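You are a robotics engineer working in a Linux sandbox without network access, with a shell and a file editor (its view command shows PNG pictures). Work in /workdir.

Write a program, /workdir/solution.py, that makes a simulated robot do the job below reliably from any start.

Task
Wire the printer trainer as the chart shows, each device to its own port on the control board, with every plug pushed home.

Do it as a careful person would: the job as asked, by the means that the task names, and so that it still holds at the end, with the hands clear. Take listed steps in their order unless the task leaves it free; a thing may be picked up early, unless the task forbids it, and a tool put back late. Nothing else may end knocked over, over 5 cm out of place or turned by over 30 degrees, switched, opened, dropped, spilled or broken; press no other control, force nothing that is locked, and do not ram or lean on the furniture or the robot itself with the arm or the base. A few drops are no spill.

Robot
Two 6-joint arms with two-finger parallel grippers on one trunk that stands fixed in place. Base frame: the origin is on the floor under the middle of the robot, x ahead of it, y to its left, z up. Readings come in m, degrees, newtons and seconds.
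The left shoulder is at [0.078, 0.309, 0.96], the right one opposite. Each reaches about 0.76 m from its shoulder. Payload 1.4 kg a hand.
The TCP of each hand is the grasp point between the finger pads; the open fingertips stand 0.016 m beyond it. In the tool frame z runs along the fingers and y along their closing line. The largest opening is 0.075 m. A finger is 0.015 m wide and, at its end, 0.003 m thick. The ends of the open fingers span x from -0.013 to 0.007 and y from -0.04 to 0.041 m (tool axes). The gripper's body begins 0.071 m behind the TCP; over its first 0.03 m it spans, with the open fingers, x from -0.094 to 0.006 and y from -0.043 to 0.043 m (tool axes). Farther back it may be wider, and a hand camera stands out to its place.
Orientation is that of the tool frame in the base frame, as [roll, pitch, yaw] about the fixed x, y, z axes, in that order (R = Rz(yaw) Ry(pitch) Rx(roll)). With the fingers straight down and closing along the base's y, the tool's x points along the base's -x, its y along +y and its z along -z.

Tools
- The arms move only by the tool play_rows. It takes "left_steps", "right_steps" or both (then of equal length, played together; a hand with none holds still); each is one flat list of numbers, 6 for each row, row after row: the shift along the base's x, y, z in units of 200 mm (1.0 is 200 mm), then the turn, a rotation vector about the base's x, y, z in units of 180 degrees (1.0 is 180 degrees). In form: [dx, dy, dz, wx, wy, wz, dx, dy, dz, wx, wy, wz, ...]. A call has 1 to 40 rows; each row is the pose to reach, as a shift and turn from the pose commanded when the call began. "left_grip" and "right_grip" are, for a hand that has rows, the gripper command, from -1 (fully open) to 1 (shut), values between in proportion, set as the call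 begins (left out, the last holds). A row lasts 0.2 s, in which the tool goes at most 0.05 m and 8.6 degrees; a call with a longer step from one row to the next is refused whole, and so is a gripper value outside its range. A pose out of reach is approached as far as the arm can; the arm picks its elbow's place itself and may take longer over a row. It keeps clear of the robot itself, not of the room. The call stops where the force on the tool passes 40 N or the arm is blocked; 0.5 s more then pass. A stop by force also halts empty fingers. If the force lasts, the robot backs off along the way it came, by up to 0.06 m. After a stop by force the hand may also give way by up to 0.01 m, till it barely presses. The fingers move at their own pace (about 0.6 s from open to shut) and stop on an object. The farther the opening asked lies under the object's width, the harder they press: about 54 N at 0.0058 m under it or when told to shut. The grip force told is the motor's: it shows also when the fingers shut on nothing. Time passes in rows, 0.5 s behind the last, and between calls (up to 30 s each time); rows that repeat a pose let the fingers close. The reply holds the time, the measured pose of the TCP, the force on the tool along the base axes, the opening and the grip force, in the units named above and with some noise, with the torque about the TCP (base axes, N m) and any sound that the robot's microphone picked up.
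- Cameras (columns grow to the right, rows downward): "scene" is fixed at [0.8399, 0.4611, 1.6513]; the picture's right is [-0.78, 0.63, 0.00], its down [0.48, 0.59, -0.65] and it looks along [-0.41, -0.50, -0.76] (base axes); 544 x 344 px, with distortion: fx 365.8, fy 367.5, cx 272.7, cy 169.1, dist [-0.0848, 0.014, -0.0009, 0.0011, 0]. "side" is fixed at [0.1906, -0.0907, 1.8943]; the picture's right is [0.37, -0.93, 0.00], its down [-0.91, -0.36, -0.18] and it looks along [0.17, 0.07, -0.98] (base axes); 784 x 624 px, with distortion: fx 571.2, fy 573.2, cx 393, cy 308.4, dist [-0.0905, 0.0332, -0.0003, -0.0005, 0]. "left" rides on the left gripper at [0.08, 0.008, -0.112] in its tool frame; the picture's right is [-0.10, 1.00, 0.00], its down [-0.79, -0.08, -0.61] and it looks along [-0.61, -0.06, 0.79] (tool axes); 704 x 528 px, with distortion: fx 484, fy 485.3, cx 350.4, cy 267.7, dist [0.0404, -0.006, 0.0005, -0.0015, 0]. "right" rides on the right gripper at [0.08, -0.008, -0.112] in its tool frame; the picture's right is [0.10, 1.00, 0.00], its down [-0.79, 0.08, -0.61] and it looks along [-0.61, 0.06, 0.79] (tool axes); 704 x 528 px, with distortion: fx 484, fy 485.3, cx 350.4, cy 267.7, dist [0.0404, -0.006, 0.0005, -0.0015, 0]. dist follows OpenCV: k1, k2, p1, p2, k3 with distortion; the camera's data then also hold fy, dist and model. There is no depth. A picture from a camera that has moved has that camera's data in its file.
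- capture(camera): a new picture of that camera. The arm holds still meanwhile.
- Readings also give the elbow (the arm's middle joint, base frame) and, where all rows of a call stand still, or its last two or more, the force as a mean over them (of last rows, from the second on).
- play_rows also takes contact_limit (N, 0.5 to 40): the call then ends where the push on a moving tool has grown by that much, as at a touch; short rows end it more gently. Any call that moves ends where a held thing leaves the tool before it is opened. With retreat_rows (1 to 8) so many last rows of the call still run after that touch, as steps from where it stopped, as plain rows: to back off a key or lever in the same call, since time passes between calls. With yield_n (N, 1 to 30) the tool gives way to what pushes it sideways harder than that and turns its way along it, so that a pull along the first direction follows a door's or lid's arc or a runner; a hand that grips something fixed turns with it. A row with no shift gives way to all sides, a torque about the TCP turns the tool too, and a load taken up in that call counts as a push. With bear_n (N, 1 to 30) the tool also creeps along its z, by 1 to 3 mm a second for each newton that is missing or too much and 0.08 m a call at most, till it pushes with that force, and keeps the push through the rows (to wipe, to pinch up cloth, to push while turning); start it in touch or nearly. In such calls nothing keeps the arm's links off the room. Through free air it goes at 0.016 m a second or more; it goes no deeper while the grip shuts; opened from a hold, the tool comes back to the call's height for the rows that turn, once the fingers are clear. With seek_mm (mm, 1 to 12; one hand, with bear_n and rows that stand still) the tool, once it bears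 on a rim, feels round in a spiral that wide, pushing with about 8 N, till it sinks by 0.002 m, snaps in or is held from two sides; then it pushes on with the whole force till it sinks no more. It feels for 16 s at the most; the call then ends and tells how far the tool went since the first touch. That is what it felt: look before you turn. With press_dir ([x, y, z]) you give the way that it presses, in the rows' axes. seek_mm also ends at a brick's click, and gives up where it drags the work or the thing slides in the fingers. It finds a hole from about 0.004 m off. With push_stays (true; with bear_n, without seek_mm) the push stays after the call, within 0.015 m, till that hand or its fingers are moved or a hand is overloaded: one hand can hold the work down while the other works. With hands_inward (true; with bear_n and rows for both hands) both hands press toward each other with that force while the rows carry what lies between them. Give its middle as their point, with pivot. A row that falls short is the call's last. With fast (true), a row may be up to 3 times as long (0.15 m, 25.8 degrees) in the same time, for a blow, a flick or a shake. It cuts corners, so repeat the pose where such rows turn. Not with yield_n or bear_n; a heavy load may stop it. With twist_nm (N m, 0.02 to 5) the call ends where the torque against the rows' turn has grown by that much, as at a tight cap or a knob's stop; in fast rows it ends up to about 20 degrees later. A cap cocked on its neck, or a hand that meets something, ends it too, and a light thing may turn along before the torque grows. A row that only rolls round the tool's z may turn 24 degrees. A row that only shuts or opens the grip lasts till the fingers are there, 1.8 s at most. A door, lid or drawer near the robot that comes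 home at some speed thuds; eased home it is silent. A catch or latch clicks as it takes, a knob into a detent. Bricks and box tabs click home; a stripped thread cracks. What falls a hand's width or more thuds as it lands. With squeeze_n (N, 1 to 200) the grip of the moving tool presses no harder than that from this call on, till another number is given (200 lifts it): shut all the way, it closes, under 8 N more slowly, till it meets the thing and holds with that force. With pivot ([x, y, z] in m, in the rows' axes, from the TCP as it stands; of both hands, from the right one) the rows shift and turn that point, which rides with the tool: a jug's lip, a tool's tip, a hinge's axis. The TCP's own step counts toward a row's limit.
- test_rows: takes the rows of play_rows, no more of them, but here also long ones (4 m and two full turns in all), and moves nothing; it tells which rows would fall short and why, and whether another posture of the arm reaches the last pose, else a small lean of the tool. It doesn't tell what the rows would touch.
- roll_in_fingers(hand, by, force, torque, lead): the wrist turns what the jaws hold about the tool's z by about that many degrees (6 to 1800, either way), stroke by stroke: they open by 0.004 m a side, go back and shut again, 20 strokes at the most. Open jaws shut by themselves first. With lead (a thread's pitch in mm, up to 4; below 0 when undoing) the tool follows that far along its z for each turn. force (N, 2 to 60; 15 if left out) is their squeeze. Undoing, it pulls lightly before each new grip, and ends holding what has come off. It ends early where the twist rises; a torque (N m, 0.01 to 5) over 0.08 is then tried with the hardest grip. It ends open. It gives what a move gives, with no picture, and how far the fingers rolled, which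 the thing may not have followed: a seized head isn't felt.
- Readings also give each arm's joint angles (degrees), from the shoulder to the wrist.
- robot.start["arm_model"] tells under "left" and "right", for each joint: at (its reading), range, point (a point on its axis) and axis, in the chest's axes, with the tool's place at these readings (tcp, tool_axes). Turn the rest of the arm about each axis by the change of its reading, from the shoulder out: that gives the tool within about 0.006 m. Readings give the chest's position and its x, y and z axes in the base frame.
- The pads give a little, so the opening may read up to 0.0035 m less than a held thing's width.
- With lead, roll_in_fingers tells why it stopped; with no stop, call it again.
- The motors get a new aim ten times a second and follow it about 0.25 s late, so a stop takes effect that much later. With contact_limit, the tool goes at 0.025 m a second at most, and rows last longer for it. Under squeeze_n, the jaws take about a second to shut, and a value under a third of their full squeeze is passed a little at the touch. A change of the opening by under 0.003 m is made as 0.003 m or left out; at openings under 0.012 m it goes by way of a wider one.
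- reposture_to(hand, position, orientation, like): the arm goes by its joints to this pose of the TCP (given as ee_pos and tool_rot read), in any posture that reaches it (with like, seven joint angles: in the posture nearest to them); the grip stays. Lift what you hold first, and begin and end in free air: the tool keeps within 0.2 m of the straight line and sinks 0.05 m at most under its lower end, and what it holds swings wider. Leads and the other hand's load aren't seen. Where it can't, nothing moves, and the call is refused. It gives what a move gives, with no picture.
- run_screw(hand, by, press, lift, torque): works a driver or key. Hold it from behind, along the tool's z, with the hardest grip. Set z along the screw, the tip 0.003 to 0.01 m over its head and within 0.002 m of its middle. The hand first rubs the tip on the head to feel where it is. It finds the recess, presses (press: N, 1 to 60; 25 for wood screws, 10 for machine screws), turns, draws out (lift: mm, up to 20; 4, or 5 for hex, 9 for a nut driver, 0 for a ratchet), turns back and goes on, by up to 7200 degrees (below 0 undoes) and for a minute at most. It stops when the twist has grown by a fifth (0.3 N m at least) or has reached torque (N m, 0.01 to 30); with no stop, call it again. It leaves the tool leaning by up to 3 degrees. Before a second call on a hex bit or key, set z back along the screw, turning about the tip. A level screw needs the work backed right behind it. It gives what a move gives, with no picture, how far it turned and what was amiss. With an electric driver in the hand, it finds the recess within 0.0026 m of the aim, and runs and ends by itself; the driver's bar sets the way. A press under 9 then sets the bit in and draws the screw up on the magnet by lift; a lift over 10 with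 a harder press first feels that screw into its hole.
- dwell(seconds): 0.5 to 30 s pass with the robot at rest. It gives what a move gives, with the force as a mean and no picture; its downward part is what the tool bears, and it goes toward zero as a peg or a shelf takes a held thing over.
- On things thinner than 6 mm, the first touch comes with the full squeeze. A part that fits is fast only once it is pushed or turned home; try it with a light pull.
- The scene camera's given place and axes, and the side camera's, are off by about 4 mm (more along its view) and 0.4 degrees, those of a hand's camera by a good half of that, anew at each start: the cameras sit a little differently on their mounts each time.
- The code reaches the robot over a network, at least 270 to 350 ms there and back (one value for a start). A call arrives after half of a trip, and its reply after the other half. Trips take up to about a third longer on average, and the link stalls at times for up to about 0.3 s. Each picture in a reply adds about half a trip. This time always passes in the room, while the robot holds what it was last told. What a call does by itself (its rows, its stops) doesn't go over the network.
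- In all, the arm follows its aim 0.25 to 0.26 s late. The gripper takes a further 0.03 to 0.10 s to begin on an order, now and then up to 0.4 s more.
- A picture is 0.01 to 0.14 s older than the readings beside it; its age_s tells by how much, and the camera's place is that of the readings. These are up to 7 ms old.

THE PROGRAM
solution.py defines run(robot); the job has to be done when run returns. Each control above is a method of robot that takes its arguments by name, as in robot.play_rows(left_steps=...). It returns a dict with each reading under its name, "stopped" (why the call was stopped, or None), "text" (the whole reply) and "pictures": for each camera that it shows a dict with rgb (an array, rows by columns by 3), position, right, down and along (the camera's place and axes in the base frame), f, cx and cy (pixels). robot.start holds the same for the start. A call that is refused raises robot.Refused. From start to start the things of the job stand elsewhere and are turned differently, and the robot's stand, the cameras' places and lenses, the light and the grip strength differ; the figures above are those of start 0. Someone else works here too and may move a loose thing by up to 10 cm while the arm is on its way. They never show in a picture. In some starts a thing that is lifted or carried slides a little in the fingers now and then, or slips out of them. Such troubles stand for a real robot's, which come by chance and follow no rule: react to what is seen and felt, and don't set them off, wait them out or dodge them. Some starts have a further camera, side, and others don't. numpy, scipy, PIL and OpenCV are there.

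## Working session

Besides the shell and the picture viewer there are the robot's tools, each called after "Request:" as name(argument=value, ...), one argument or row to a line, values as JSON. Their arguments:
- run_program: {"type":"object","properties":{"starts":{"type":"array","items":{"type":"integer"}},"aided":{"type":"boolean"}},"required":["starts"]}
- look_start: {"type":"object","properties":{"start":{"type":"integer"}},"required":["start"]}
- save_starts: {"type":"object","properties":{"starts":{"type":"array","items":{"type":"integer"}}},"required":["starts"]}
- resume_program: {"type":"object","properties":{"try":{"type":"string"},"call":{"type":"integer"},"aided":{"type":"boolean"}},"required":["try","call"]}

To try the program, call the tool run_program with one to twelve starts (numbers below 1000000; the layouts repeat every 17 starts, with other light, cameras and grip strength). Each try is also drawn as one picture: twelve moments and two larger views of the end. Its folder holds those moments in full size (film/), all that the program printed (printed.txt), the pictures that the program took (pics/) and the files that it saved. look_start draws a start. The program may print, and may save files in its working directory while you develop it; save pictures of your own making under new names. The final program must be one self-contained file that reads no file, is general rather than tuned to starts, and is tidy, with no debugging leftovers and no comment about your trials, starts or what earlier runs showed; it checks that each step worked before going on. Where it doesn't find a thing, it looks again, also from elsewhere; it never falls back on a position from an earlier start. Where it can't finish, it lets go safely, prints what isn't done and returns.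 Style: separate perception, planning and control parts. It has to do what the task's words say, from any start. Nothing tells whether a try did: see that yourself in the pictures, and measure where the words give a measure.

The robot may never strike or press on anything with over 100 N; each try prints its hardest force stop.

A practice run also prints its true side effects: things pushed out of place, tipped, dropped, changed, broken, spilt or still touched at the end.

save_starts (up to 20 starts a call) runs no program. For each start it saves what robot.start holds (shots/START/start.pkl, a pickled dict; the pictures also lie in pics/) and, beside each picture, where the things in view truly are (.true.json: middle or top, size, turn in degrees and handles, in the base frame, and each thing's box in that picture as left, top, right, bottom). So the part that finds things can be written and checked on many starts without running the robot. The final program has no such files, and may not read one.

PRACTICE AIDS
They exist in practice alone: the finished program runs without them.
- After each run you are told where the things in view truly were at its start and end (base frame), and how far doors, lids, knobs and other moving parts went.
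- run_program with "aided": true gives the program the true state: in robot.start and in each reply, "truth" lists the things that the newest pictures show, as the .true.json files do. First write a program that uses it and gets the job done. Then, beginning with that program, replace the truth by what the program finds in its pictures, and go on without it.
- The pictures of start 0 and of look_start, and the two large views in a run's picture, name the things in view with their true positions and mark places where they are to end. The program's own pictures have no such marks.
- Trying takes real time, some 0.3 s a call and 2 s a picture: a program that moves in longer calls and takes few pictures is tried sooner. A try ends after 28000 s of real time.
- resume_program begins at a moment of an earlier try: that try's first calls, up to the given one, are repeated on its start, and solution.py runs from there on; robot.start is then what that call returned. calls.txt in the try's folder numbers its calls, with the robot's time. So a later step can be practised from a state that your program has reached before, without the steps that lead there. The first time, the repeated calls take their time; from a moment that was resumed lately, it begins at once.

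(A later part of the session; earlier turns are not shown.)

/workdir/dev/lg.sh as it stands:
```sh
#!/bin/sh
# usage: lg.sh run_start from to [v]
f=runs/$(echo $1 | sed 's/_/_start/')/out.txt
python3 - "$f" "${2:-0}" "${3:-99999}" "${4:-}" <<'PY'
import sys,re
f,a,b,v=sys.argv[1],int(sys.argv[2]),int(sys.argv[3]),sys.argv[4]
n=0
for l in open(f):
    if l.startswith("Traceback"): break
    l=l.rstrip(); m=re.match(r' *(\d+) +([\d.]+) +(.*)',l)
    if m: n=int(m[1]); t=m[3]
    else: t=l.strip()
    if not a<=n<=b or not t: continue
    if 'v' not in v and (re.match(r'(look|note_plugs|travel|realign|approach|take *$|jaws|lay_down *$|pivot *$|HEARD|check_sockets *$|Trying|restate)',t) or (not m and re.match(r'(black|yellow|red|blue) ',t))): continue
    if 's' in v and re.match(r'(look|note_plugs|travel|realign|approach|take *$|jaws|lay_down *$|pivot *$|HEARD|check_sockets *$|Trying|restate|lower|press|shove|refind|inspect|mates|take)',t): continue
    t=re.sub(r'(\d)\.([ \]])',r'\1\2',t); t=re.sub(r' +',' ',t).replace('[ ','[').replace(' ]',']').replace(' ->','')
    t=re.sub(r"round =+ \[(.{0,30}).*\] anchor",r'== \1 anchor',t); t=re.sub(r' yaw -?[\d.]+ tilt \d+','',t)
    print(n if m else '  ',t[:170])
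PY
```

```bash
cd /workdir && cat src/e_planning.py
```

```text
# ====================================================================================== PLANNING
# ---------------------------------------------------------------------------------------- free room

PARTITION = -0.56  # the hands keep left of this y
STAND = np.array([0.14, 0.845])  # the robot's own stand reaches to this x and z of the base frame
HAND_BULK = np.r_[grid(np.linspace(-94, 6, 6), np.linspace(-43, 43, 5), [-71]), grid([-94, 6], [-43, 0, 43], [-101]),
                  grid([64, 96], [-22, 0, 22], [-96, -128]), grid([-100, -44, 12], [-55, 0, 55], [-140, -210])] * MM
PALM, CAMERA = np.array([[[-94, -43, -250], [6, 43, -71]], [[0, -22, -250], [96, 22, -96]]]) * MM
FINGERTIPS, FINGER_SHANKS = np.array([16, 9, 2]) * MM, np.array([-6, -14, -26, -40, -55]) * MM
LOOKING_GAP = 13 * MM  # hides little of a picture and cannot pinch a cable


def finger_points(gap, heights, count):
    """Points on both faces of both fingers, at these values of the tool's z."""
    thick, back = (np.interp(-heights, -FINGER[:, 0], FINGER[:, k]) for k in (1, 2))
    return np.concatenate([np.c_[FINGER_EDGE + part * (back - FINGER_EDGE), side * (gap / 2 + face * thick), heights]
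                           for part, side, face in grid(np.linspace(0, 1, count), [-1, 1], [0, 1])])


class Room:
    """Where one arm can go."""

    def __init__(self, calibration, relief, spare=4 * DEG):
        self.calibration, self.relief = calibration, relief
        self.spare = spare  # of each joint's travel

    def clearance(self, tools, gap):
        """How far the hand could sink from these poses."""
        bulk = carry(tools, HAND_BULK)
        heights = [self.relief.clearance(carry(tools, finger_points(gap, FINGERTIPS, 4)), 2 * MM).min(-1),
                   self.relief.clearance(carry(tools, finger_points(gap, FINGER_SHANKS, 6)), 4 * MM).min(-1) - 2 * MM,
                   self.relief.clearance(bulk, 12 * MM).min(-1) - 10 * MM]
        return np.where(bulk[..., 1].min(-1) > PARTITION, np.min(heights, 0), -1)

    def arm_clear(self, q):
        """Whether the arm's links are clear of the room, and its hand of the robot's stand and shoulder."""
        kinematics = self.calibration.kinematics
        skeleton = kinematics.skeleton(q)
        hand = carry(kinematics.forward(q), np.r_[HAND_BULK, finger_points(45 * MM, FINGERTIPS[:1], 2)])
        joints = carry(inv(self.calibration.place()), skeleton[..., 1:, :])
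        return (((joints[..., 1] > PARTITION + 0.04) & (self.relief.clearance(joints, 0.05) > 0.05)).all(-1)
                & (norm(np.maximum(hand[..., ::2] - STAND, 0), axis=-1).min(-1) > 0.045)
                & (norm(hand - skeleton[..., :1, :], axis=-1).min(-1) > 0.06))

    def strain(self, tools):
        """Cost of tool poses: it grows toward the joints' limits, and is infinite out of reach."""
        q = self.calibration.posture(tools, margin=self.spare)
        reached, q = ~np.isnan(q[..., 0]), np.nan_to_num(q)
        low, high = self.calibration.kinematics.limits
        spare = np.minimum(np.minimum(q - low, high - q).min(-1), (q[..., 2] - 20 * DEG) / 2)
        return np.where(reached & self.arm_clear(q), 1.5 * ramp(spare, 16 * DEG, 3 * DEG) ** 2, np.inf)

    def hidden(self, tools, points):
        """Whether something stands between the hand's camera and each point."""
        ways = unit((tools @ self.calibration.mount())[:, :3, 3] - points)
        line = points[:, None] + ways[:, None] * np.arange(24, 80, 5)[:, None] * MM
        return self.relief.clearance(line, 4 * MM).min(1) < 0


# ---------------------------------------------------------------------------------------- paths

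def bent(kinematics, q, places):
    """Postures near q with the pinch at these places; the tool tilts only where a joint has no more travel."""
    low, high = kinematics.limits + [[2 * DEG], [-2 * DEG]]
    low[2] = LEAST_ELBOW
    goal, weights = pose(places, kinematics.forward(q)[:, :3, :3]), np.repeat([1, 0.04], 3)
    for _ in range(12):
        miss = offset(goal, kinematics.forward(q) @ pose(PINCH)) * weights
        slope, free = kinematics.jacobian(q, PINCH) * weights[:, None], np.ones(q.shape, bool)
        for _ in range(2):
            moving = np.swapaxes(slope, 1, 2) * free[..., None]
            step = np.linalg.solve(moving @ np.swapaxes(moving, 1, 2) + 1e-5 * np.eye(6), moving @ miss[..., None])[..., 0]
            free &= ~((q <= low) & (step < 0) | (q >= high) & (step > 0))
        q = np.clip(q + step / np.maximum(abs(step).max(1, keepdims=True) / 0.25, 1), low, high)
    return q


def plan_path(room, start, goal, height, gap):
    """Postures that lead straight up to a height, across, and straight down to the goal."""
    kinematics, trainer = room.calibration.kinematics, room.calibration.place()
    ends = (kinematics.forward(np.array([start, goal])) @ pose(PINCH))[:, :3, 3]
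    middle = carry(inv(trainer), ends).mean(0)
    options = []
    for extra, detour in ((0, 0), (0, 0.08), (0.04, 0.04), (0.04, 0.16), (0.1, 0.1), (0.1, 0.24)):
        tops = np.maximum(ends, [-9, -9, TABLE_HEIGHT + height + extra])
        places, progress = [], []
        for end, top, part in zip(ends, tops, (0, 1)):
            count = int(np.ceil((top - end)[2] / 0.022))
            places.append(np.linspace(end, top, count + 1)[1:])
            progress.append(np.full(count, part))
        count = 1 + int(max(norm(tops[1] - tops[0]) / 0.036, abs(goal - start).max() / 0.11))
        parts = np.arange(1, count + 1) / count
        aside = trainer[:3, :3] @ unit(([-0.3, 0, 0] - middle) * [1, 1, 0]) * detour
        across = tops[0] + np.outer(parts, tops[1] - tops[0]) + np.outer(np.sin(parts * np.pi), aside)
        places = np.r_[places[0], across, places[1][-2::-1]]
        progress = np.r_[progress[0], parts, progress[1][1:]]
        path = bent(kinematics, start + np.outer(progress, goal - start), places)
        crossing = path[(progress > 0) & (progress < 1)]
        free = (room.clearance(room.calibration.tool(crossing), gap) * room.arm_clear(crossing)).min() if count > 1 else 1
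        options.append((free, path))
        if free > 0.03:
            break
    free, path = max(options, key=lambda option: option[0])
    if free <= 0:
        raise Setback('there is no clear way for the hand')
    return np.r_[path[abs(path - goal).max(1) > 0.3 * DEG], [goal]]


# ---------------------------------------------------------------------------------------- views

VIEWPOINTS = grid(np.arange(-0.2, 0.21, 0.05), np.arange(-0.45, 0.46, 0.05), [0.14, 0.19],
                  np.arange(-120, 121, 30) * DEG, np.array([-35, -12, 8, 28]) * DEG)


def plan_view(room, blank, spots, earlier, posture, facing=UP):
    """The posture whose picture tells most of the spots that the earlier ones have not; also its worth.

    blank is a view of this arm's camera, with the fingers masked; the spots are best seen from where they are facing.
    """
    tools = pose(VIEWPOINTS[:, :3], hand_turn(*VIEWPOINTS[:, 3:].T))
    tools = tools[norm(VIEWPOINTS[:, :2] - np.median(spots[:, :2], 0), axis=1) < 0.4]
    tools = tools[room.strain(tools) < 1]
    tools = tools[room.clearance(tools, LOOKING_GAP) > 0.045]
    if not len(tools):
        return None, 0.0
    cameras = tools @ room.calibration.mount()
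    middle = cv2.erode(packed(blank.clear), np.ones((41, 41), np.uint8))
    toward = cameras[:, None, :3, 3] - spots
    ways = unit(toward)
    worth = sample(middle, blank.pixels(carry(inv(cameras), spots))) * (0.25 / norm(toward, axis=-1)) ** 1.3
    worth *= ramp(ways @ facing, 0.2, 0.8)
    for reach in (15 * MM, 35 * MM):
        worth *= np.where(room.relief.clearance(spots + reach * ways) > 0, 1, 0.3)
    for sight in earlier:
        angle = np.arccos(np.clip((ways * unit(sight.eye - spots)).sum(-1), -1, 1))
        worth *= np.where(sight.shows(spots), 0.8 * ramp(angle, 3 * DEG, 45 * DEG), 1)
    landmarks = np.array([socket.mouth for pair in make_connections() for socket in pair] + list(corners(*PLATE)[1::2]))
    shown = sample(middle, blank.pixels(carry(inv(cameras), landmarks))).sum(1)
    postures = room.calibration.posture(tools)
    worth = worth.mean(1) * (0.6 + 0.4 * ramp(shown, 0, 4)) * np.exp(-0.08 * abs(postures - posture).max(1))
    return postures[worth.argmax()], worth.max()


def draw_spots(places, weights, count=100):
    """Places drawn evenly by their weights."""
    total = np.cumsum(weights)
    return places[np.searchsorted(total, (np.arange(count) + 0.5) / count * total[-1])]


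# ---------------------------------------------------------------------------------------- seats

SEATING_ANGLES, SEATING_RANGE = np.array([15, 21, 28]) * DEG, np.array([3, 36]) * DEG


def pinched(colour, angle, sideways):
    """A hold as it is aimed for."""
    return Hold(colour, PINCH + 4.5 * MM * about(1, angle)[:, 2], angle, sideways)


class Entry:
    """How a held plug goes into its seat corner first, which finds the hole from millimetres away."""

    def __init__(self, hold, seat):
        upright = shifted(seat @ inv(hold.frame()), NOSE_LENGTH * UP)
        ahead = unit(upright[:3, 0] * [1, 1, 0]) * (-1 if hold.angle > 5 * DEG else 1)
        aside = np.cross(UP, ahead)
        ways = np.array([ahead, aside * np.sign(aside @ [-1, -0.1, 0])])
        halves = abs(ways @ seat[:3, :3]) @ nose_box(hold.colour)[1]
        corner = pose(seat[:3, 3] + halves @ ways)
        tilts = np.outer(np.linspace(1, 0, 7), np.arcsin(0.9 * MM / halves) @ np.cross(UP, ways))
        self.tools = corner @ pose(turn=rotation(tilts)) @ inv(corner) @ upright  # as it is stood up on the corner
        self.corner = (inv(upright) @ corner)[:3, 3]  # in the tool frame
        self.way = ways.sum(0)  # from the hole's middle to that corner
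        self.landing = shifted(self.tools[0], -np.minimum(halves + 0.3 * MM, 4.5 * MM) @ ways)


def plan_seat(room, hold, sockets, start, shunned=()):
    """The best way to push a held plug into one of the sockets: (cost, socket, the plug's pose there)."""
    options = list(itertools.product(sockets, (np.pi / 2, -np.pi / 2)))
    seats = np.array([seated(*option) for option in options])
    tools = seats @ inv(hold.frame())
    landings = np.array([Entry(hold, seat).landing for seat in seats])
    costs = room.strain(tools) + room.strain(shifted(landings, 0.025 * UP)) + 12 * norm(seats[:, :3, 3] - start, axis=1)
    costs += np.where(np.minimum(*room.clearance(np.array([tools, landings]), hold.width())) > 0, 0, np.inf)
    costs += 0.8 * room.hidden(landings, seats[:, :3, 3])
    costs += [0.7 * sum(np.allclose(seat, other) for other in shunned) for seat in seats]
    return costs.min(), options[costs.argmin()][0], seats[costs.argmin()]


def plan_sweep(room, hold, seat, count):
    """Two tool poses between which the held plug's nose brushes over a mouth; the way differs with the count."""
    upright = shifted(seat @ inv(hold.frame()), (NOSE_LENGTH + 1.5 * MM) * UP)
    ways = level(np.roll([0, 90, 180, 270, 45, 225, 135, 315], -count) * DEG)
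    ends = shifted(np.broadcast_to(upright, (2, 8, 4, 4)), np.array([-ways, ways]) * 17 * MM)
    usable = (np.isfinite(room.strain(ends)) & (room.clearance(ends, hold.width()) > 0)).all(0)
    return ends[:, usable.argmax()] if usable.any() else None


def plan_tipping(room, hold, sockets, start):
    """To which angle a held plug had best be tipped: (cost of seating it then, socket, angle)."""
    plans = [plan_seat(room, hold.turned(angle), sockets, start) for angle in SEATING_ANGLES]
    costs = np.array([plan[0] for plan in plans]) + [0.3, 0, 0.5]
    best = costs.argmin()
    return costs[best] + np.minimum(costs - min(costs[best], 99), 1.5).mean(), plans[best][1], SEATING_ANGLES[best]


# ---------------------------------------------------------------------------------------- pivots

TETHER = 0.235  # how far a plug may be taken from the socket that holds its lead's other end


@dataclass
class Wall:
    """A spot on an upright face of the trainer, to push a plug's lip against; fields may hold many."""
    spot: np.ndarray
    normal: np.ndarray
    slide: np.ndarray  # how far the lip may go above and below the spot
    heading: np.ndarray  # of the hand
    stoop: np.ndarray  # how far the hand may lean toward the wall

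    def __getitem__(self, index):
        return Wall(*(field[index] for field in vars(self).values()))

    def lean(self, start, angle):
        """The hand's lean when a plug has been tipped from one angle to another: first it stands up, then the hand."""
        return np.maximum(-np.clip(start - 42 * DEG, 0, self.stoop), np.minimum(26 * DEG - angle, 10 * DEG))

    def against(self, hold, angle):
        """Tool poses with the lip of the held plug, swivelled to an angle, on the spot."""
        return pose(self.spot, hand_turn(self.heading, self.lean(hold.angle, angle))) @ pose(-hold.lip(angle))

    def apart(self, tool, hold, angle):
        return (carry(tool, hold.lip(np.atleast_1d(angle))) - self.spot) @ self.normal


def make_walls():
    motors = [MOTOR + device.mouth * [0, 1, 0] for _, device in make_connections() if device.colour == 'black']
    rows = []
    for box, slide in [(PLATE, 2.5 * MM), (BOARD, 2 * MM)] + [(motor, 4 * MM) for motor in motors]:
        (near, right, _), (far, left, top) = box
        xs, ys = (np.linspace(low + 14 * MM, high - 14 * MM, round((high - low) / (20 * MM)))
                  for low, high in ((near, far), (right, left)))
        rows += [grid(x, y, [top - 2.4 * slide], [way], [slide], np.array([-15, 0, 15]) * DEG, np.array([24, 35]) * DEG)
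                 for x, y, way in ((xs, [left], np.pi / 2), (xs, [right], -np.pi / 2), ([far], ys, 0))]
    rows = np.vstack(rows)
    rows = rows[norm(rows[:, :3] - SWITCH.mean(0), axis=1) > 48 * MM]
    return Wall(rows[:, :3], level(rows[:, 3]), rows[:, 4], rows[:, 3] + rows[:, 5], rows[:, 6])


WALLS = make_walls()


def plan_pivot(room, hold, angle, start, socket, anchor, crowding, bias):
    """The best spot for tipping a held plug to an angle on its way to a socket: (cost, wall)."""
    ways, lip = level(WALLS.heading), hold.lip(hold.angle)
    first, last = (shifted(WALLS.against(hold, stage), ways * back) for stage, back in ((hold.angle, 7 * MM), (angle, 1 * MM)))
    lever = (first[:, :3, :3] @ (SWIVEL - lip))[:, 2]
    costs = room.strain(first) + room.strain(last) + bias(first) + 20 * (1 - (ways * WALLS.normal).sum(1))
    costs += 8 * norm(WALLS.spot - start, axis=1) + 2 * norm(WALLS.spot - socket.mouth, axis=1)
    costs += ramp(lever, 15 * MM, 0) * np.interp(WALLS.slide, [2 * MM, 4 * MM], [5, 2]) + 1.5 * (WALLS.slide < 2.2 * MM)
    if anchor is not None:
        span = norm((WALLS.spot + ways * 25 * MM - anchor.mouth)[:, :2], axis=1)
        costs += np.where(span < TETHER + 0.02, 2 * ramp(span, TETHER - 0.04, TETHER + 0.02), np.inf)
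    usable = np.flatnonzero(np.isfinite(costs))
    walls, first, last = WALLS[usable], first[usable], last[usable]
    run_up = walls.spot[:, None] + grid(np.arange(6, 40, 6), [-8, 0, 8], [-2]) * MM @ np.swapaxes(about(2, walls.heading), 1, 2)
    hand = np.minimum(*(room.clearance(tools, hold.width()) for tools in (first, last)))
    plug = room.relief.clearance(carry(first, Plug(hold.colour, hold.frame()).solid())).min(1)
    free = np.min([hand, plug + 3 * MM, room.relief.clearance(run_up[:, 3:9]).min(1)], 0)
    costs[usable] += np.where(free > 0, 2 * ramp(free, 4 * MM, 0) + 3 * crowding(run_up).mean(1), np.inf)
    return costs.min(), WALLS[costs.argmin()]


# ---------------------------------------------------------------------------------------- grasps

def relaying_cost(plug, sockets):
    """Cost of having to bring a plug elsewhere and take it anew."""
    return 6 + 12 * min(norm(socket.mouth - plug.middle()) for socket in sockets)


@dataclass
class Grasp:
    tool: np.ndarray
    hold: Hold
    opening: float
    cost: float
    by_cable: bool

    def above(self, height):
        """The tool's pose before it, drawn back as steeply as the fingers' plane allows."""
        return shifted(self.tool, height * unit(UP - self.tool[2, 1] * self.tool[:3, 1]))


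class Outlook:
    """What it will cost one arm to get a plug into one of the sockets, by how it has taken hold of it."""
    ANGLES = np.array([15, 23, 31]) * DEG

    def __init__(self, room, plug, sockets, anchor):
        start = plug.middle()
        self.relaying = relaying_cost(plug, sockets)
        self.direct, self.pivoted = {}, {}
        for sideways in (False, True):
            seats = [plan_seat(room, pinched(plug.colour, angle, sideways), sockets, start) for angle in self.ANGLES]
            self.direct[sideways] = np.array([seat[0] for seat in seats]) + [0.8, 0.5, 0.8]
            hold = pinched(plug.colour, 75 * DEG, sideways)
            cost, socket, angle = plan_tipping(room, hold, sockets, start)
            more, _ = plan_pivot(room, hold, angle, start, socket, anchor, lambda points: 0 * points[..., 0], lambda tools: 0)
            self.pivoted[sideways] = cost + 0.3 + 0.7 * more

    def cost(self, angle, sideways):
        nearest = abs(angle[:, None] - self.ANGLES).argmin(1)
        direct = np.where(sideways, self.direct[True][nearest], self.direct[False][nearest])
        pivoted = np.where(sideways, self.pivoted[True], self.pivoted[False]) + 1.5 * ramp(angle, 75 * DEG, 100 * DEG)
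        costs = np.select([angle < 12 * DEG, angle < 33 * DEG, angle < 100 * DEG], [np.inf, direct, pivoted], np.inf)
        return np.minimum(costs, self.relaying + ramp(abs(abs(angle) - 75 * DEG), 15 * DEG, 75 * DEG))


def hand_turns(frame):
    """Ways of holding the hand over a long thing with this pose; also their leans and rolls."""
    flat = frame[:3, 2] if abs(frame[2, 2]) < 0.85 else frame[:3, 0]
    lattice = grid(bearing(flat) + np.arange(0, 360, 12) * DEG, np.arange(-35, 36, 10) * DEG, np.arange(-30, 31, 15) * DEG)
    return hand_turn(*lattice.T), lattice[:, 1], lattice[:, 2]


def brushing(tools, gap, course):
    """How surely the hand, coming down to these poses, would push a plug away by its cable (0 to 1)."""
    points = (course[:, None] - np.arange(0, 0.05, 0.008)[:, None] * UP).reshape(-1, 3)
    local = carry(inv(tools), points)
    x, y, z = np.moveaxis(local, -1, 0)
    thick, back = (np.interp(-z, -FINGER[:, 0], FINGER[:, k]) for k in (1, 2))
    across = abs(y) - gap / 2
    depths = [np.min([FINGER[0, 0] - z, FINGER_EDGE - x, x - back, across, thick - across], 0) + 2 * MM]
    depths += [np.minimum(local - low, high - local).min(-1) + 8 * MM for low, high in (PALM, CAMERA)]
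    touch = ramp(np.max(depths, 0), -3 * MM, 3 * MM) * (1 + ramp(np.max(depths[1:], 0), 10 * MM, 50 * MM))
    return (touch.reshape(len(tools), len(course), -1).max(2) * np.exp(-np.arange(len(course)) * Trail.STEP / 0.3)).max(1)


def plan_grasp(room, plug, course, outlook, crowding, bias, cable=None):
    """The best grasp of a plug by its body, or by the stretch of its cable with the given pose; else None.

    bias(tools) adds costs of the caller's own.
    """
    frame = plug.frame if cable is None else cable
    turns, leans, rolls = hand_turns(frame)
    axes = np.swapaxes(turns, 1, 2) @ frame[:3, :3]
    skew, faces = np.arcsin(np.minimum(abs(axes[:, 1, 2]), 1)), abs(axes[:, 1, :2])
    angle, sideways = np.arctan2(axes[:, 0, 2], axes[:, 2, 2]), faces[:, 0] > faces[:, 1]
    # A plug that is twisted till the fingers meet it across its diagonal jams there.
    diagonal = np.arctan2(PLUG_THICKNESS, plug_width(plug.colour))
    twist = np.arctan2(faces.min(1), faces.max(1)) / np.where(sideways, np.pi / 2 - diagonal, diagonal) * (cable is None)
    if cable is None:
        middle, width, depth = plug.middle(), plug_width(plug.colour), 7.5 * MM
        tools = pose(middle, turns) @ pose(-PINCH - 4.5 * MM * about(1, angle)[..., 2])
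        costs = outlook.cost(angle, sideways) + 0.5 * sideways
    else:
        width, depth = 2 * CABLE_RADIUS, 6.5 * MM
        tools = pose(cable[:3, 3], turns) @ pose([2 * MM, 0, -6 * MM])
        costs = outlook.relaying + 1.5 + 30 * norm(cable[:3, 3] - plug.middle()) + ramp(abs(abs(angle) - 80 * DEG), 0, 60 * DEG)
    costs = costs + (skew / (20 * DEG)) ** 2 + (twist / 0.5) ** 2 + abs(rolls) + 0.3 * abs(leans - 15 * DEG)
    usable = np.flatnonzero((skew < 27 * DEG) & (twist < 0.75))
    costs[usable] += room.strain(tools[usable])
    usable = usable[np.isfinite(costs[usable])]
    grasps = []
    spans = abs(axes[usable, 1]) @ [PLUG_THICKNESS, width, BODY_LENGTH / 2] if cable is None else width
    for opening in width + np.array([24, 16, 9]) * MM if len(usable) else ():
        extra = 2 * ramp((opening - spans) / 2, 10 * MM, 1 * MM) ** 2
        lift = np.maximum(1 * MM - np.minimum(*(room.clearance(tools[usable], gap) for gap in (opening, width + 3 * MM))), 0)
        lifted = shifted(tools[usable], lift[:, None] * UP)
        swept = np.concatenate([finger_points(gap, FINGERTIPS, 3) for gap in np.linspace(opening, width + 6 * MM, 3)])
        total = (costs[usable] + extra + np.where(lift < depth, 1.5 * ramp(lift, depth - 4 * MM, depth), np.inf)
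                 + room.strain(shifted(lifted, [0, 0, 0.035])) + 4 * crowding(carry(lifted, swept)).mean(1) + bias(lifted)
                 + 2.5 * brushing(lifted, opening, course))
        best, index = total.argmin(), usable[total.argmin()]
        hold = Hold(plug.colour, carry(inv(lifted[best]), [plug.middle()])[0] * [1, 0, 1], angle[index], bool(sideways[index]))
        grasps.append(Grasp(lifted[best], hold, opening, total[best], cable is not None))
    return min((grasp for grasp in grasps if np.isfinite(grasp.cost)), key=lambda grasp: grasp.cost, default=None)


def cable_stretches(course):
    """Poses of stretches of a cable near its plug, with z toward the plug."""
    if len(course) < 18:
        return []
    ways = unit(course[:-2] - course[2:])
    return pose(course[1:-1], plug_turn(bearing(ways), np.arcsin(-ways[:, 2])))[[1, 3, 5, 8, 11, 15]]


@dataclass
class Rake:
    """Tool poses along which the shut fingertips draw a cable, and so its plug, toward open ground."""
    tools: np.ndarray
    push: float  # on the ground
    cost: float


def plan_rake(room, course, bias):
    """The best way to rake a plug by the course of its cable; else None."""
    index, direction, length, *turns = grid(np.arange(3, 13, 3), np.arange(0, 360, 30) * DEG, [0.05, 0.09], np.arange(-120, 121, 30) * DEG,
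                                            np.array([-35, -15, 10]) * DEG, np.array([-25, 0, 25]) * DEG).T
    index, ways = index.astype(int), level(direction)
    points, along = course[index], unit(course[index + 1] - course[index - 1])
    tools = pose(points - 17 * MM * ways - 12 * MM * UP, hand_turn(*turns)) @ pose([1.5 * MM, 0, -FINGER[0, 0]])
    goal = [-0.05, 0.25 * np.sign(course[0, 1]), 0]
    costs = (2 * (ways * along).sum(1) ** 2 + 0.05 * index + 0.5 * abs(turns[2]) + bias(tools)
             + 15 * (norm(points + length[:, None] * ways - goal, axis=1) - norm(points - goal, axis=1) + 0.09))
    costs += room.strain(shifted(tools, 12 * MM * UP))
    usable = np.argsort(costs)[:min(np.isfinite(costs).sum(), 1200)]
    if not len(usable):
        return None
    strokes = np.linspace(0, 1, 9)[:, None, None] * (length[:, None] * ways)[usable]
    tools = shifted(np.broadcast_to(tools[usable], (9, len(usable), 4, 4)), strokes)
    lift = np.maximum(-room.clearance(tools, 0).min(0), 0)
    tools = shifted(tools, lift[:, None] * UP)
    depth = points[usable, 2] - carry(tools[0], finger_points(0, FINGERTIPS[:1], 2))[..., 2].min(1)
    costs = costs[usable] + room.strain(tools[-1]) + np.where(depth > 0.5 * MM, 0, np.inf)
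    best = costs.argmin()
    return Rake(tools[:, best], 3.0 * (depth[best] < 6 * MM), costs[best]) if np.isfinite(costs[best]) else None


# ---------------------------------------------------------------------------------------- places to set a plug down

def plan_touch(room, hold, tool, anchor, crowding, bias):
    """The tool's pose, turned as it is, with the held plug's nose on a bare flat spot nearby; also the spot's height."""
    tip = carry(tool, [hold.tip()])[0]
    spots = grid(np.arange(-0.2, 0.15, 0.008), np.arange(-0.32, 0.32, 0.008), [0])
    spots[:, 2] = -room.relief.clearance(spots)
    rings = spots[:, None] + np.concatenate([level(np.arange(8) * np.pi / 4) * radius for radius in (6 * MM, 14 * MM)])
    bare = (abs(room.relief.clearance(rings)).max(1) < 1 * MM) & (~within(spots, PLATE) | (spots[:, 0] < 0))
    if anchor is not None:
        bare &= norm((spots - anchor.mouth)[:, :2], axis=1) < TETHER + 0.03
    spots, rings = spots[bare], rings[bare]
    tools = shifted(pose(spots - tip) @ tool, 1 * MM * UP)
    fingers = carry(tools, finger_points(hold.width(), FINGERTIPS, 4))[..., 2].min(1) - spots[:, 2]
    costs = room.strain(tools) + 12 * norm(spots - tip, axis=1) + 5 * crowding(rings + 2 * MM * UP).mean(1) + bias(tools)
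    costs += np.where(room.clearance(tools, hold.width()) > fingers - 1 * MM, 0, np.inf)
    if not np.isfinite(costs).any():
        raise Setback('there is no bare spot to gauge the plug on')
    return tools[costs.argmin()], spots[costs.argmin(), 2]


def plan_rest(room, hold, start, takers, sockets, anchor, crowding, bias):
    """The tool's pose for laying a held plug where one of the takers (rooms) can grasp it well; else None."""
    spots = grid(np.arange(-0.172, 0.17, 0.02), np.arange(-0.38, 0.39, 0.02), [0])
    floors = -room.relief.clearance(spots)
    flat = (-room.relief.clearance(spots, 16 * MM) < floors + 1 * MM) & (floors < BOARD[1, 2] + 1 * MM)
    spots = spots + (floors + PLUG_THICKNESS / 2 + 1 * MM)[:, None] * UP
    costs = (6 * norm(spots - start, axis=1) + 6 * np.min([norm(spots - socket.mouth, axis=1) for socket in sockets], 0)
             + 4 * crowding(spots[:, None] + grid(*[np.arange(-24, 25, 8)] * 2, [-4]) * MM).mean(1)
             + 2.5 * ramp(spots[:, 0], -0.12, -0.18) + 1.5 * ~within(spots, PLATE, 15 * MM) * within(spots, PLATE))
    if anchor is not None:
        flat &= norm((spots - anchor.mouth)[:, :2], axis=1) < TETHER + 0.03
    index, directions = grid(np.flatnonzero(flat), np.arange(0, 360, 20) * DEG).T
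    spots, costs, ways = spots[index.astype(int)], costs[index.astype(int)], level(directions)
    if anchor is None:
        loop = spots[:, None] + grid([-0.1, -0.17], [-0.045, 0.045], [0]) @ np.swapaxes(about(2, directions), 1, 2)
        costs += (3 * ~within(loop, TABLE) + 0.8 * within(loop, PLATE) + 3 * (room.relief.clearance(loop, 0.02) < -0.07)).sum(1)
    else:
        costs += 1 - (ways * unit(spots - anchor.mouth)).sum(1)
    lean = np.clip(np.sign(hold.angle) * np.pi / 2 - hold.angle, -35 * DEG, 25 * DEG)
    tools = pose(spots, hand_turn(directions + np.pi * (hold.angle > 0), lean)) @ pose(-hold.middle)
    costs += room.strain(tools) + bias(tools)
    usable = np.argsort(costs)[:min(np.isfinite(costs).sum(), 3500)]
    if not len(usable):
        return None
    tools, spots, directions = tools[usable], spots[usable], directions[usable]
    solid = Plug(hold.colour, hold.frame()).solid()
    lift = 1 * MM - np.minimum(room.clearance(tools, 28 * MM), room.relief.clearance(carry(tools, solid)).min(1))
    costs = costs[usable] + 150 * np.maximum(lift, 0)
    grasps = pose(spots + 2 * MM * UP, hand_turn(directions + np.pi + np.array([[-20], [0], [20]]) * DEG, 5 * DEG)) @ pose(-PINCH)
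    if takers:
        costs += np.min([2 * np.minimum(taker.strain(grasps) + 9 * (taker.clearance(grasps, 32 * MM) < -2 * MM), 1.5).sum(0)
                         for taker in takers], 0)
    return shifted(tools[costs.argmin()], max(lift[costs.argmin()], 0) * UP)
```

```bash
cd /workdir && sh dev/lg.sh 032_2 38 141 | cut -c1-200; sh dev/lg.sh 032_9 100 143 | cut -c1-200
```

```text
38 == 'port HEAT' anchor None
40 locate_chart (array([188 , -70.4, -0]), -6)
44 choose_grasp right [227 222 6] cost 14.1] 0.0 RAKE [-30 -35 25] [243.6 262 16.3] [153.6 262 16.3]
47 shove 3.0 off [13.3 -7.7 2.2] [-31 -37 26] F [8.1 3.9 -1.1]
49 == 'port HEAT' anchor None
52 locate_chart (array([188.5, -79.5, -0]), -5)
56 choose_grasp right [154 217 6] cost 11.8 [81 -5 -15] hold [3 0 14.7] 98.1 side open 29
59 refind red [155 222 6] [-111 0 97] q0.31/ [no truth]
62 refind red [159 225 6] [-111 0 97] q0.50/ [no truth]
68 lower off [-1.8 -0 1.7] F [-10.2 -7.3 4.8]
71 !! take the fingers did not close on the plug
71 == 'port HEAT' anchor None
74 locate_chart (array([188.4, -70.5, -0]), -6)
78 choose_grasp right [174 212 6] cost 12.5 [77 -35 0] hold [4.6 0 10.6] 126.9 open 37
81 refind red [174 215 6] [-103 -2 4] q0.47/ [no truth]
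84 refind red [174 216 6] [-103 -2 4] q0.51/ [no truth]
87 lower off [0.1 0.7 0.9] F [-2.1 -0.7 3.2]
91 inspect hold [3.9 -0 10.7] 124.5 G q43.19 tip [167.9 198.2 36.3] gap 11.8 [no truth]
91 take gap 11.8
91 !! pivot this hand cannot get the plug to its socket
93 shove 0.0 off [1.2 1.2 3.7] [80 -35 0] F [-0.2 -0.2 3.3]
93 sink 11 False
99 lay_down red [87 101 30] [-100 0 -0] q0.00/ [no truth]
99 == 'port HEAT' anchor None
102 locate_chart (array([188 , -79.1, -0]), -5)
106 choose_grasp right [90 95 34] cost 5.0 [100 15 0] hold [1.2 0 12.8] 50.0 open 37
109 refind red [90 95 34] [-92 24 -20] q0.61/ [no truth]
112 refind red [89 94 34] [-92 24 -20] q0.55/ [no truth]
116 lower off [0.9 1.2 0.5] F [-2.3 -1.3 1]
120 inspect hold [4.7 -0.7 11.3] 67.3 q46.09 tip [96.4 75.4 65.5] gap 11.8 [no truth]
120 take gap 11.8
124 inspect hold [4.4 -0.7 11.9] 64.1 q46.02 tip [117.7 8.4 41.8] gap 11.8 [no truth]
125 shove 3.0 off [0.1 1.4 -5.4] [0 -22 0] F [10.2 1 -3.1]
126 feel 0.2 wall [102 7 37] 0
128 shove 2.2 off [1 -0.1 -2.1] [0 -22 0] F [9.1 1.2 -2.8]
129 shove 2.4 off [-5.7 1.3 3.6] [0 -16 -0] F [-5.5 -1.1 1.7]
130 shove 1.6 off [-11.4 6.6 3.7] [-0 7 1] F [-11.4 -1.2 -0.2]
130 swivel goal 21 hold [-8 -0.7 20.3] -3.9
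133 !! pivot the right arm is held back
135 shove 0.0 off [2.7 -3.2 5.6] [60 -35 1] F [-0.9 0.3 6.7]
135 sink 11 False
141 lay_down red [-97 -216 24] [61 51 2] q0.00/ [no truth]
141 == 'port HEAT' anchor None
100 push_home SNAP TRUE [0 0 -0]
101 insert SEATED port X
103 == 'X MOTOR' anchor port X
108 mates ([[-64.88, 0.0, 41.764, 129.968], [-99.0, 0.0, 12.359, 171.24]], [])
110 mates ([[5.523, 0.0, 43.252, 128.621], [-99.0, 1.0, 0.461, 177.913], [-99.0, 1.0, 0.571, 173.739], [-99.0, 0.0, 26.636, 364.235]], [0])
110 choose_grasp right [-135 219 13] cost 8.8 [88 25 0] hold [-6.3 0 10.2] -74.3 open 41
113 refind black [-135 219 13] [88 41 -1] q0.73/ [err [-0 0.2 0.4]]
116 refind black [-136 219 13] [88 41 -1] q0.74/ [err [-0.9 0.1 0.4]]
120 lower off [0.7 -0.2 -1.3] F [-1.4 -2.9 1.5]
123 take gap 15.9
125 shove 0.0 off [1.1 1.4 4] [140 -15 -0] F [0.9 -0.1 2.5]
125 sink 11 False
131 lay_down black [-92 202 20] [140 0 -0] q0.00/ [no truth]
131 == 'X MOTOR' anchor port X
136 mates ([[-15.001, 0.0, 231.394, 214.787]], [])
138 mates ([[-99.0, 0.0, 231.394, 214.787]], [])
140 mates ([[-99.0, 0.0, 175.989, 178.161], [-99.0, 0.0, 231.394, 214.787], [-99.0, 0.0, 5.118, 338.942]], [])
142 mates ([[-99.0, 0.0, 175.989, 178.161], [-99.0, 0.0, 231.394, 214.787], [-99.0, 0.0, 5.118, 338.942]], [])
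```

```bash
cd /workdir && sh dev/lg.sh 032_9 120 143 v | grep -E "look|HEARD|travel" | cut -c1-200; python3 dev/rl.py 3 0.7 032_9 116 133 136 138 140 142
```

```text
134 look right [-0 152 143] [60 7 -0] share 0.91 step 0.4
136 look right [-51 51 140] [90 8 0] share 0.91 step 0.4
138 look right [-47 199 141] [-30 8 0] share 0.97 step 0.6
139 HEARD thud
140 look right [-53 -49 139] [-90 8 -1] share 0.89 step 1.0
142 look right [148 47 138] [-90 8 -0] share 0.89 step 1.2Traceback (most recent call last):
  File "/workdir/dev/rl.py", line 28, in <module>
    else: ims.append(picture(R,int(a),k))
                     ~~~~~~~^^^^^^^^^^^^
  File "/workdir/dev/rl.py", line 23, in picture
    v=R.view(n); im=(255*np.clip(v.rgb/v.white*.8,0,1)**.75).astype(np.uint8)[:440].copy(); draw(v,plugs,im); im=cv2.resize(im,None,fx=k,fy=k,interpolation=cv2.INTER_AREA); cv2.putText(im,'%s:%d'%(R.start,n),(3,14),0,.5,(255,255,0),1); return im
  File "/workdir/dev/rl.py", line 16, in view
    e=s.entry(n); f=s.F[n]; d=json.load(open(f[:-3]+'json')); d['rgb']=np.array(Image.open(f).convert('RGB')); v=View(d); v.raw=v.pose
  File "/workdir/dev/rl.py", line 10, in entry
    def entry(s,n): return s.L[s.idx[n]]
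                               ~~~~~^^^
KeyError: 133
```

```bash
cd /workdir && python3 dev/rl.py 3 0.7 032_9 116 134 136 138 140 142
```

```text
(no output)
```

View /workdir/pics/m1.png

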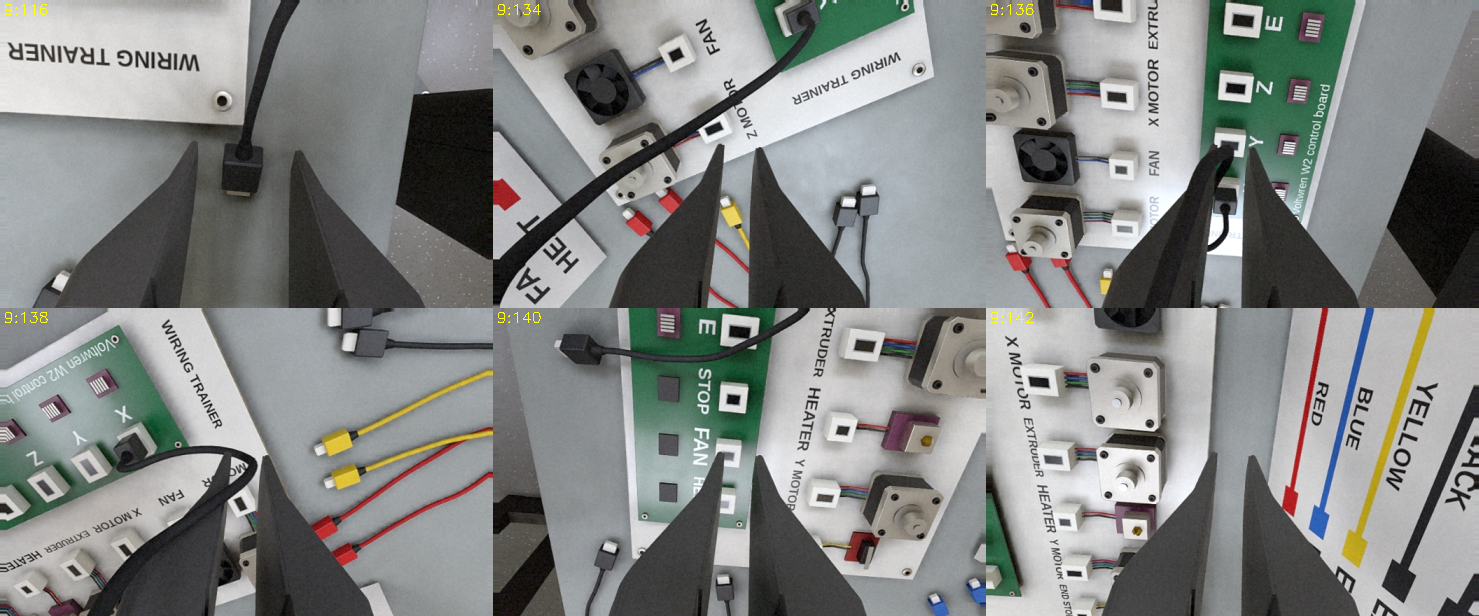

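```bash
cd /workdir && cat dev/ed.py && sed -n 1,260p src/a_models.py
```

```text
def edit(path,*pairs):
    path='/workdir/'+path; s=open(path).read()
    for a,b in zip(pairs[::2],pairs[1::2]):
        if isinstance(a,tuple):
            i=s.index(a[0]); j=s.index(a[1],i+1) if a[1] else len(s); s=s[:i]+b+s[j:]
        else:
            assert s.count(a)==1,(path,s.count(a),a); s=s.replace(a,b)
    open(path,'w').write(s)
"""Wires the printer trainer: every lead joins a device to its own port, as the chart shows.

Each plug is picked up as it lies, tipped in the fingers against an edge of the trainer until it
points along them, and pushed into its socket until it snaps.

Parts: models, perception, planning, control, task.  Lengths are in m, angles in rad.  Unless said
otherwise, poses are in the trainer's frame: origin on the table under the middle of its plate, x away
from the robot, y to the left, z up.
"""
import copy
import itertools
from contextlib import suppress
from dataclasses import dataclass, replace

import cv2
import numpy as np
from numpy.linalg import inv, norm
from scipy.spatial.distance import cdist
from scipy.spatial.transform import Rotation

MM, DEG = 1e-3, np.pi / 180
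UP = np.array([0.0, 0.0, 1.0])


class Setback(Exception):
    """A step did not come off as planned."""


# ======================================================================================== MODELS
# ---------------------------------------------------------------------------------------- geometry

def rotation(vector):
    """Rotation matrices of rotation vectors (..., 3)."""
    vector = np.asarray(vector, float)
    return Rotation.from_rotvec(vector.reshape(-1, 3)).as_matrix().reshape(vector.shape + (3,))


def about(axis, angle):
    """Rotation matrices about the axis 0, 1 or 2."""
    return rotation(np.asarray(angle, float)[..., None] * np.eye(3)[axis])


def pose(place=(0, 0, 0), turn=np.eye(3)):
    place, turn = np.asarray(place, float), np.asarray(turn, float)
    out = np.zeros(np.broadcast_shapes(place.shape[:-1], turn.shape[:-2]) + (4, 4))
    out[..., :3, :3], out[..., :3, 3], out[..., 3, 3] = turn, place, 1
    return out


def carry(frame, points):
    """Points (n, 3) of the frames (..., 4, 4) in the outer frame: (..., n, 3)."""
    return np.asarray(points) @ np.swapaxes(frame[..., :3, :3], -1, -2) + frame[..., None, :3, 3]


def shifted(frame, by):
    return pose(frame[..., :3, 3] + by, frame[..., :3, :3])


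def nudged(frame, step):
    """The frame shifted by step[:3] and turned about its own origin by step[3:]."""
    return pose(frame[..., :3, 3] + step[..., :3], rotation(step[..., 3:]) @ frame[..., :3, :3])


def offset(frame, start):
    """The step that nudges start to frame."""
    turn = frame[..., :3, :3] @ np.swapaxes(start[..., :3, :3], -1, -2)
    vector = Rotation.from_matrix(turn.reshape(-1, 3, 3)).as_rotvec().reshape(turn.shape[:-1])
    return np.concatenate([frame[..., :3, 3] - start[..., :3, 3], vector], -1)


def unit(vector):
    return vector / (norm(vector, axis=-1, keepdims=True) + 1e-12)


def squared_up(matrix):
    left, _, right = np.linalg.svd(matrix)
    return left @ right


def grid(*axes):
    """All combinations of the given values, one a row."""
    return np.stack(np.meshgrid(*axes, indexing='ij'), -1).reshape(-1, len(axes)).astype(float)


def corners(low, high):
    return grid(*zip(low, high))


def within(points, box, margin=0.0):
    """Whether points are over a box, at least the margin from its sides."""
    return ((points[..., :2] > box[0, :2] + margin) & (points[..., :2] < box[1, :2] - margin)).all(-1)


def level(direction):
    """Level unit vectors toward these directions."""
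    return np.stack([np.cos(direction), np.sin(direction), 0 * direction], -1)


def bearing(vector):
    return np.arctan2(vector[..., 1], vector[..., 0])


def ramp(value, zero, one):
    return np.clip((value - zero) / (one - zero), 0, 1)


# ---------------------------------------------------------------------------------------- trainer

TABLE_HEIGHT = 0.74
TABLE = np.array([[-220, -570, -30], [420, 570, 0]]) * MM
PLATE = np.array([[-135, -200, 0], [135, 200, 12]]) * MM
BOARD = np.array([[-125.1, -150, 12], [-35.05, 150, 22.1]]) * MM
MOTOR = np.array([[60, -21, 12], [102.5, 21, 47]]) * MM  # behind a socket at y = 0
SWITCH = np.array([[71, -177, 12], [83, -153, 26]]) * MM  # of the end stop
PORTS = ['X', 'Y', 'Z', 'E', 'STOP', 'FAN', 'HEAT']
DEVICES = ['Z MOTOR', 'FAN', 'X MOTOR', 'EXTRUDER', 'HEATER', 'Y MOTOR', 'END STOP']
CHART = [('X', 'X MOTOR', 'black'), ('Y', 'Y MOTOR', 'black'), ('Z', 'Z MOTOR', 'black'),
         ('E', 'EXTRUDER', 'black'), ('STOP', 'END STOP', 'yellow'), ('FAN', 'FAN', 'blue'),
         ('HEAT', 'HEATER', 'red')]
WIDER = {'black': 4.05 * MM, 'yellow': 0, 'blue': 0, 'red': 0}  # four pins against two


@dataclass(eq=False)
class Socket:
    name: str
    colour: str
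    mouth: np.ndarray
    filled: bool = False

    def hole(self):
        return np.array([4.25 * MM + WIDER[self.colour] / 2, 3.15 * MM])

    def shell(self):
        return np.array([8.85 * MM + WIDER[self.colour] / 2, 8.1 * MM])


def make_connections():
    """The (port, device socket) pair of each line of the chart."""
    return [(Socket('port ' + port, colour, np.array([-56.1, 120 - 40 * PORTS.index(port), 34.75]) * MM),
             Socket(device, colour, np.array([22.95, 165 - 55 * DEVICES.index(device), 28.8]) * MM))
            for port, device, colour in CHART]


def fixtures(sockets):
    """The trainer's solid parts: (box, the colour of lead that it could be taken for)."""
    def part(near, far, y, half, top, colour=None):
        return np.array([[near, y - half, 12], [far, y + half, top]]) * MM, colour

    parts = [(PLATE, None), (BOARD, None)]
    for socket in sockets:
        (x, y, top), (long, short) = socket.mouth / MM, socket.shell() / MM
        parts.append(part(x - long, x + long, y, short, top))
        if socket.name.startswith('port'):
            parts.append(part(-108, -92, y, 8, 31 if socket.colour == 'black' else 25, 'black'))
        elif socket.colour == 'black':
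            parts += [(MOTOR + [0, y * MM, 0], 'black'), part(75, 87, y, 6, 62)]
        else:
            parts += {'blue': [part(61, 102, y, 20, 23, 'black')], 'red': [part(61, 90, y, 15, 34, 'black')],
                      'yellow': [part(61, 86, y, 16, 14, 'red'), (SWITCH, 'black')]}[socket.colour]
    return parts


# ---------------------------------------------------------------------------------------- leads
# A plug's frame lies in the front face of its body: z along the nose, y along its width.

NOSE_LENGTH, BODY_LENGTH, BOOT_LENGTH, PLUG_THICKNESS = 8 * MM, 20 * MM, 7 * MM, 12 * MM
CABLE_LENGTH, CABLE_RADIUS = 0.33, 2 * MM
BOOT_BOX = np.array([[-3, -3, -27], [3, 3, -20]]) * MM
STUB_BOX = np.array([[-4, -4, -42], [4, 4, -27]]) * MM  # the cable, where a touch would lever the plug out
COLOURS = list(WIDER)


def plug_width(colour):
    return 13 * MM + WIDER[colour]


def body_box(colour):
    half = np.array([PLUG_THICKNESS, plug_width(colour)]) / 2
    return np.array([[*-half, -BODY_LENGTH], [*half, 0]])


def nose_box(colour):
    half = np.array([6 * MM, 8 * MM + WIDER[colour]]) / 2
    return np.array([[*-half, 0], [*half, NOSE_LENGTH]])


def plug_turn(direction, dip=0.0, roll=0.0):
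    """Axes of a plug whose nose points toward the direction, and down by the dip."""
    return about(2, direction) @ about(1, np.pi / 2 + np.asarray(dip)) @ about(2, np.pi + np.asarray(roll))


def plug_middle(frame):
    return frame[..., :3, 3] - frame[..., :3, 2] * BODY_LENGTH / 2


def plug_tail(frame):
    return frame[..., :3, 3] - frame[..., :3, 2] * (BODY_LENGTH + BOOT_LENGTH)


def seated(socket, heading=np.pi / 2):
    """Pose of a plug that is home; it fits at headings of plus and minus a right angle."""
    return pose(socket.mouth, hand_turn(heading, 0.0))


# ---------------------------------------------------------------------------------------- chart
# The chart is a tent card.  Its frame lies in the middle of its lower edge: y to the left, z up the face.

CHART_SIZE, CHART_SLOPE = np.array([420, 300]) * MM, 60 * DEG
CHART_BARS, CHART_BAR_ENDS = {'red': 30 * MM, 'blue': 63 * MM, 'yellow': 96 * MM}, np.array([-65, 117]) * MM
BEHIND_TRAINER = np.array([[170, -330, 0], [450, 300, 270]]) * MM  # kept out of until the chart is found


def chart_frame(place):
    """Frames for places (..., 3): x, y and yaw."""
    return pose(place * [1, 1, 0], about(2, place[..., 2]) @ about(1, np.pi / 2 - CHART_SLOPE))


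def chart_slices(frame, count=20):
    """Level slices through the tent, each given by its corners."""
    half, length = CHART_SIZE[0] / 2 + 8 * MM, CHART_SIZE[1]
    back = unit(frame[:3, 2] * [1, 1, 0]) * length * np.cos(CHART_SLOPE)
    steps = np.linspace(0, length, count + 1)
    faces = [carry(frame, grid([0], [-half, half], steps[i:i + 2])) for i in range(count)]
    return [np.r_[face, face + back] for face in faces]


# ---------------------------------------------------------------------------------------- scene

@dataclass(eq=False)
class Plug:
    """A loose plug as last seen."""
    colour: str
    frame: np.ndarray
    quality: float = 0.0

    def middle(self):
        return plug_middle(self.frame)

    def solid(self):
        return carry(self.frame, np.r_[corners(*body_box(self.colour)), corners(*nose_box(self.colour))])


@dataclass
class Hold:
    """A plug in the fingers: the middle of its body in the tool frame, and its angle from the fingers.

    The angle is positive with the nose toward the camera's side.
    """
    colour: str
    middle: np.ndarray
    angle: float
    sideways: bool = False  # held by its wide faces
    gauged: bool = False  # its distance from the camera is known well

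    def middles(self, steps):
        return SWIVEL + about(1, steps[..., 3]) @ (self.middle - SWIVEL) + steps[..., :3]

    def frame(self, steps=np.zeros(4)):
        """The plug's pose in the tool frame, after it has slid by steps[:3] and swivelled by steps[3]."""
        turn = about(1, self.angle + steps[..., 3]) @ about(2, self.sideways * np.pi / 2)
```

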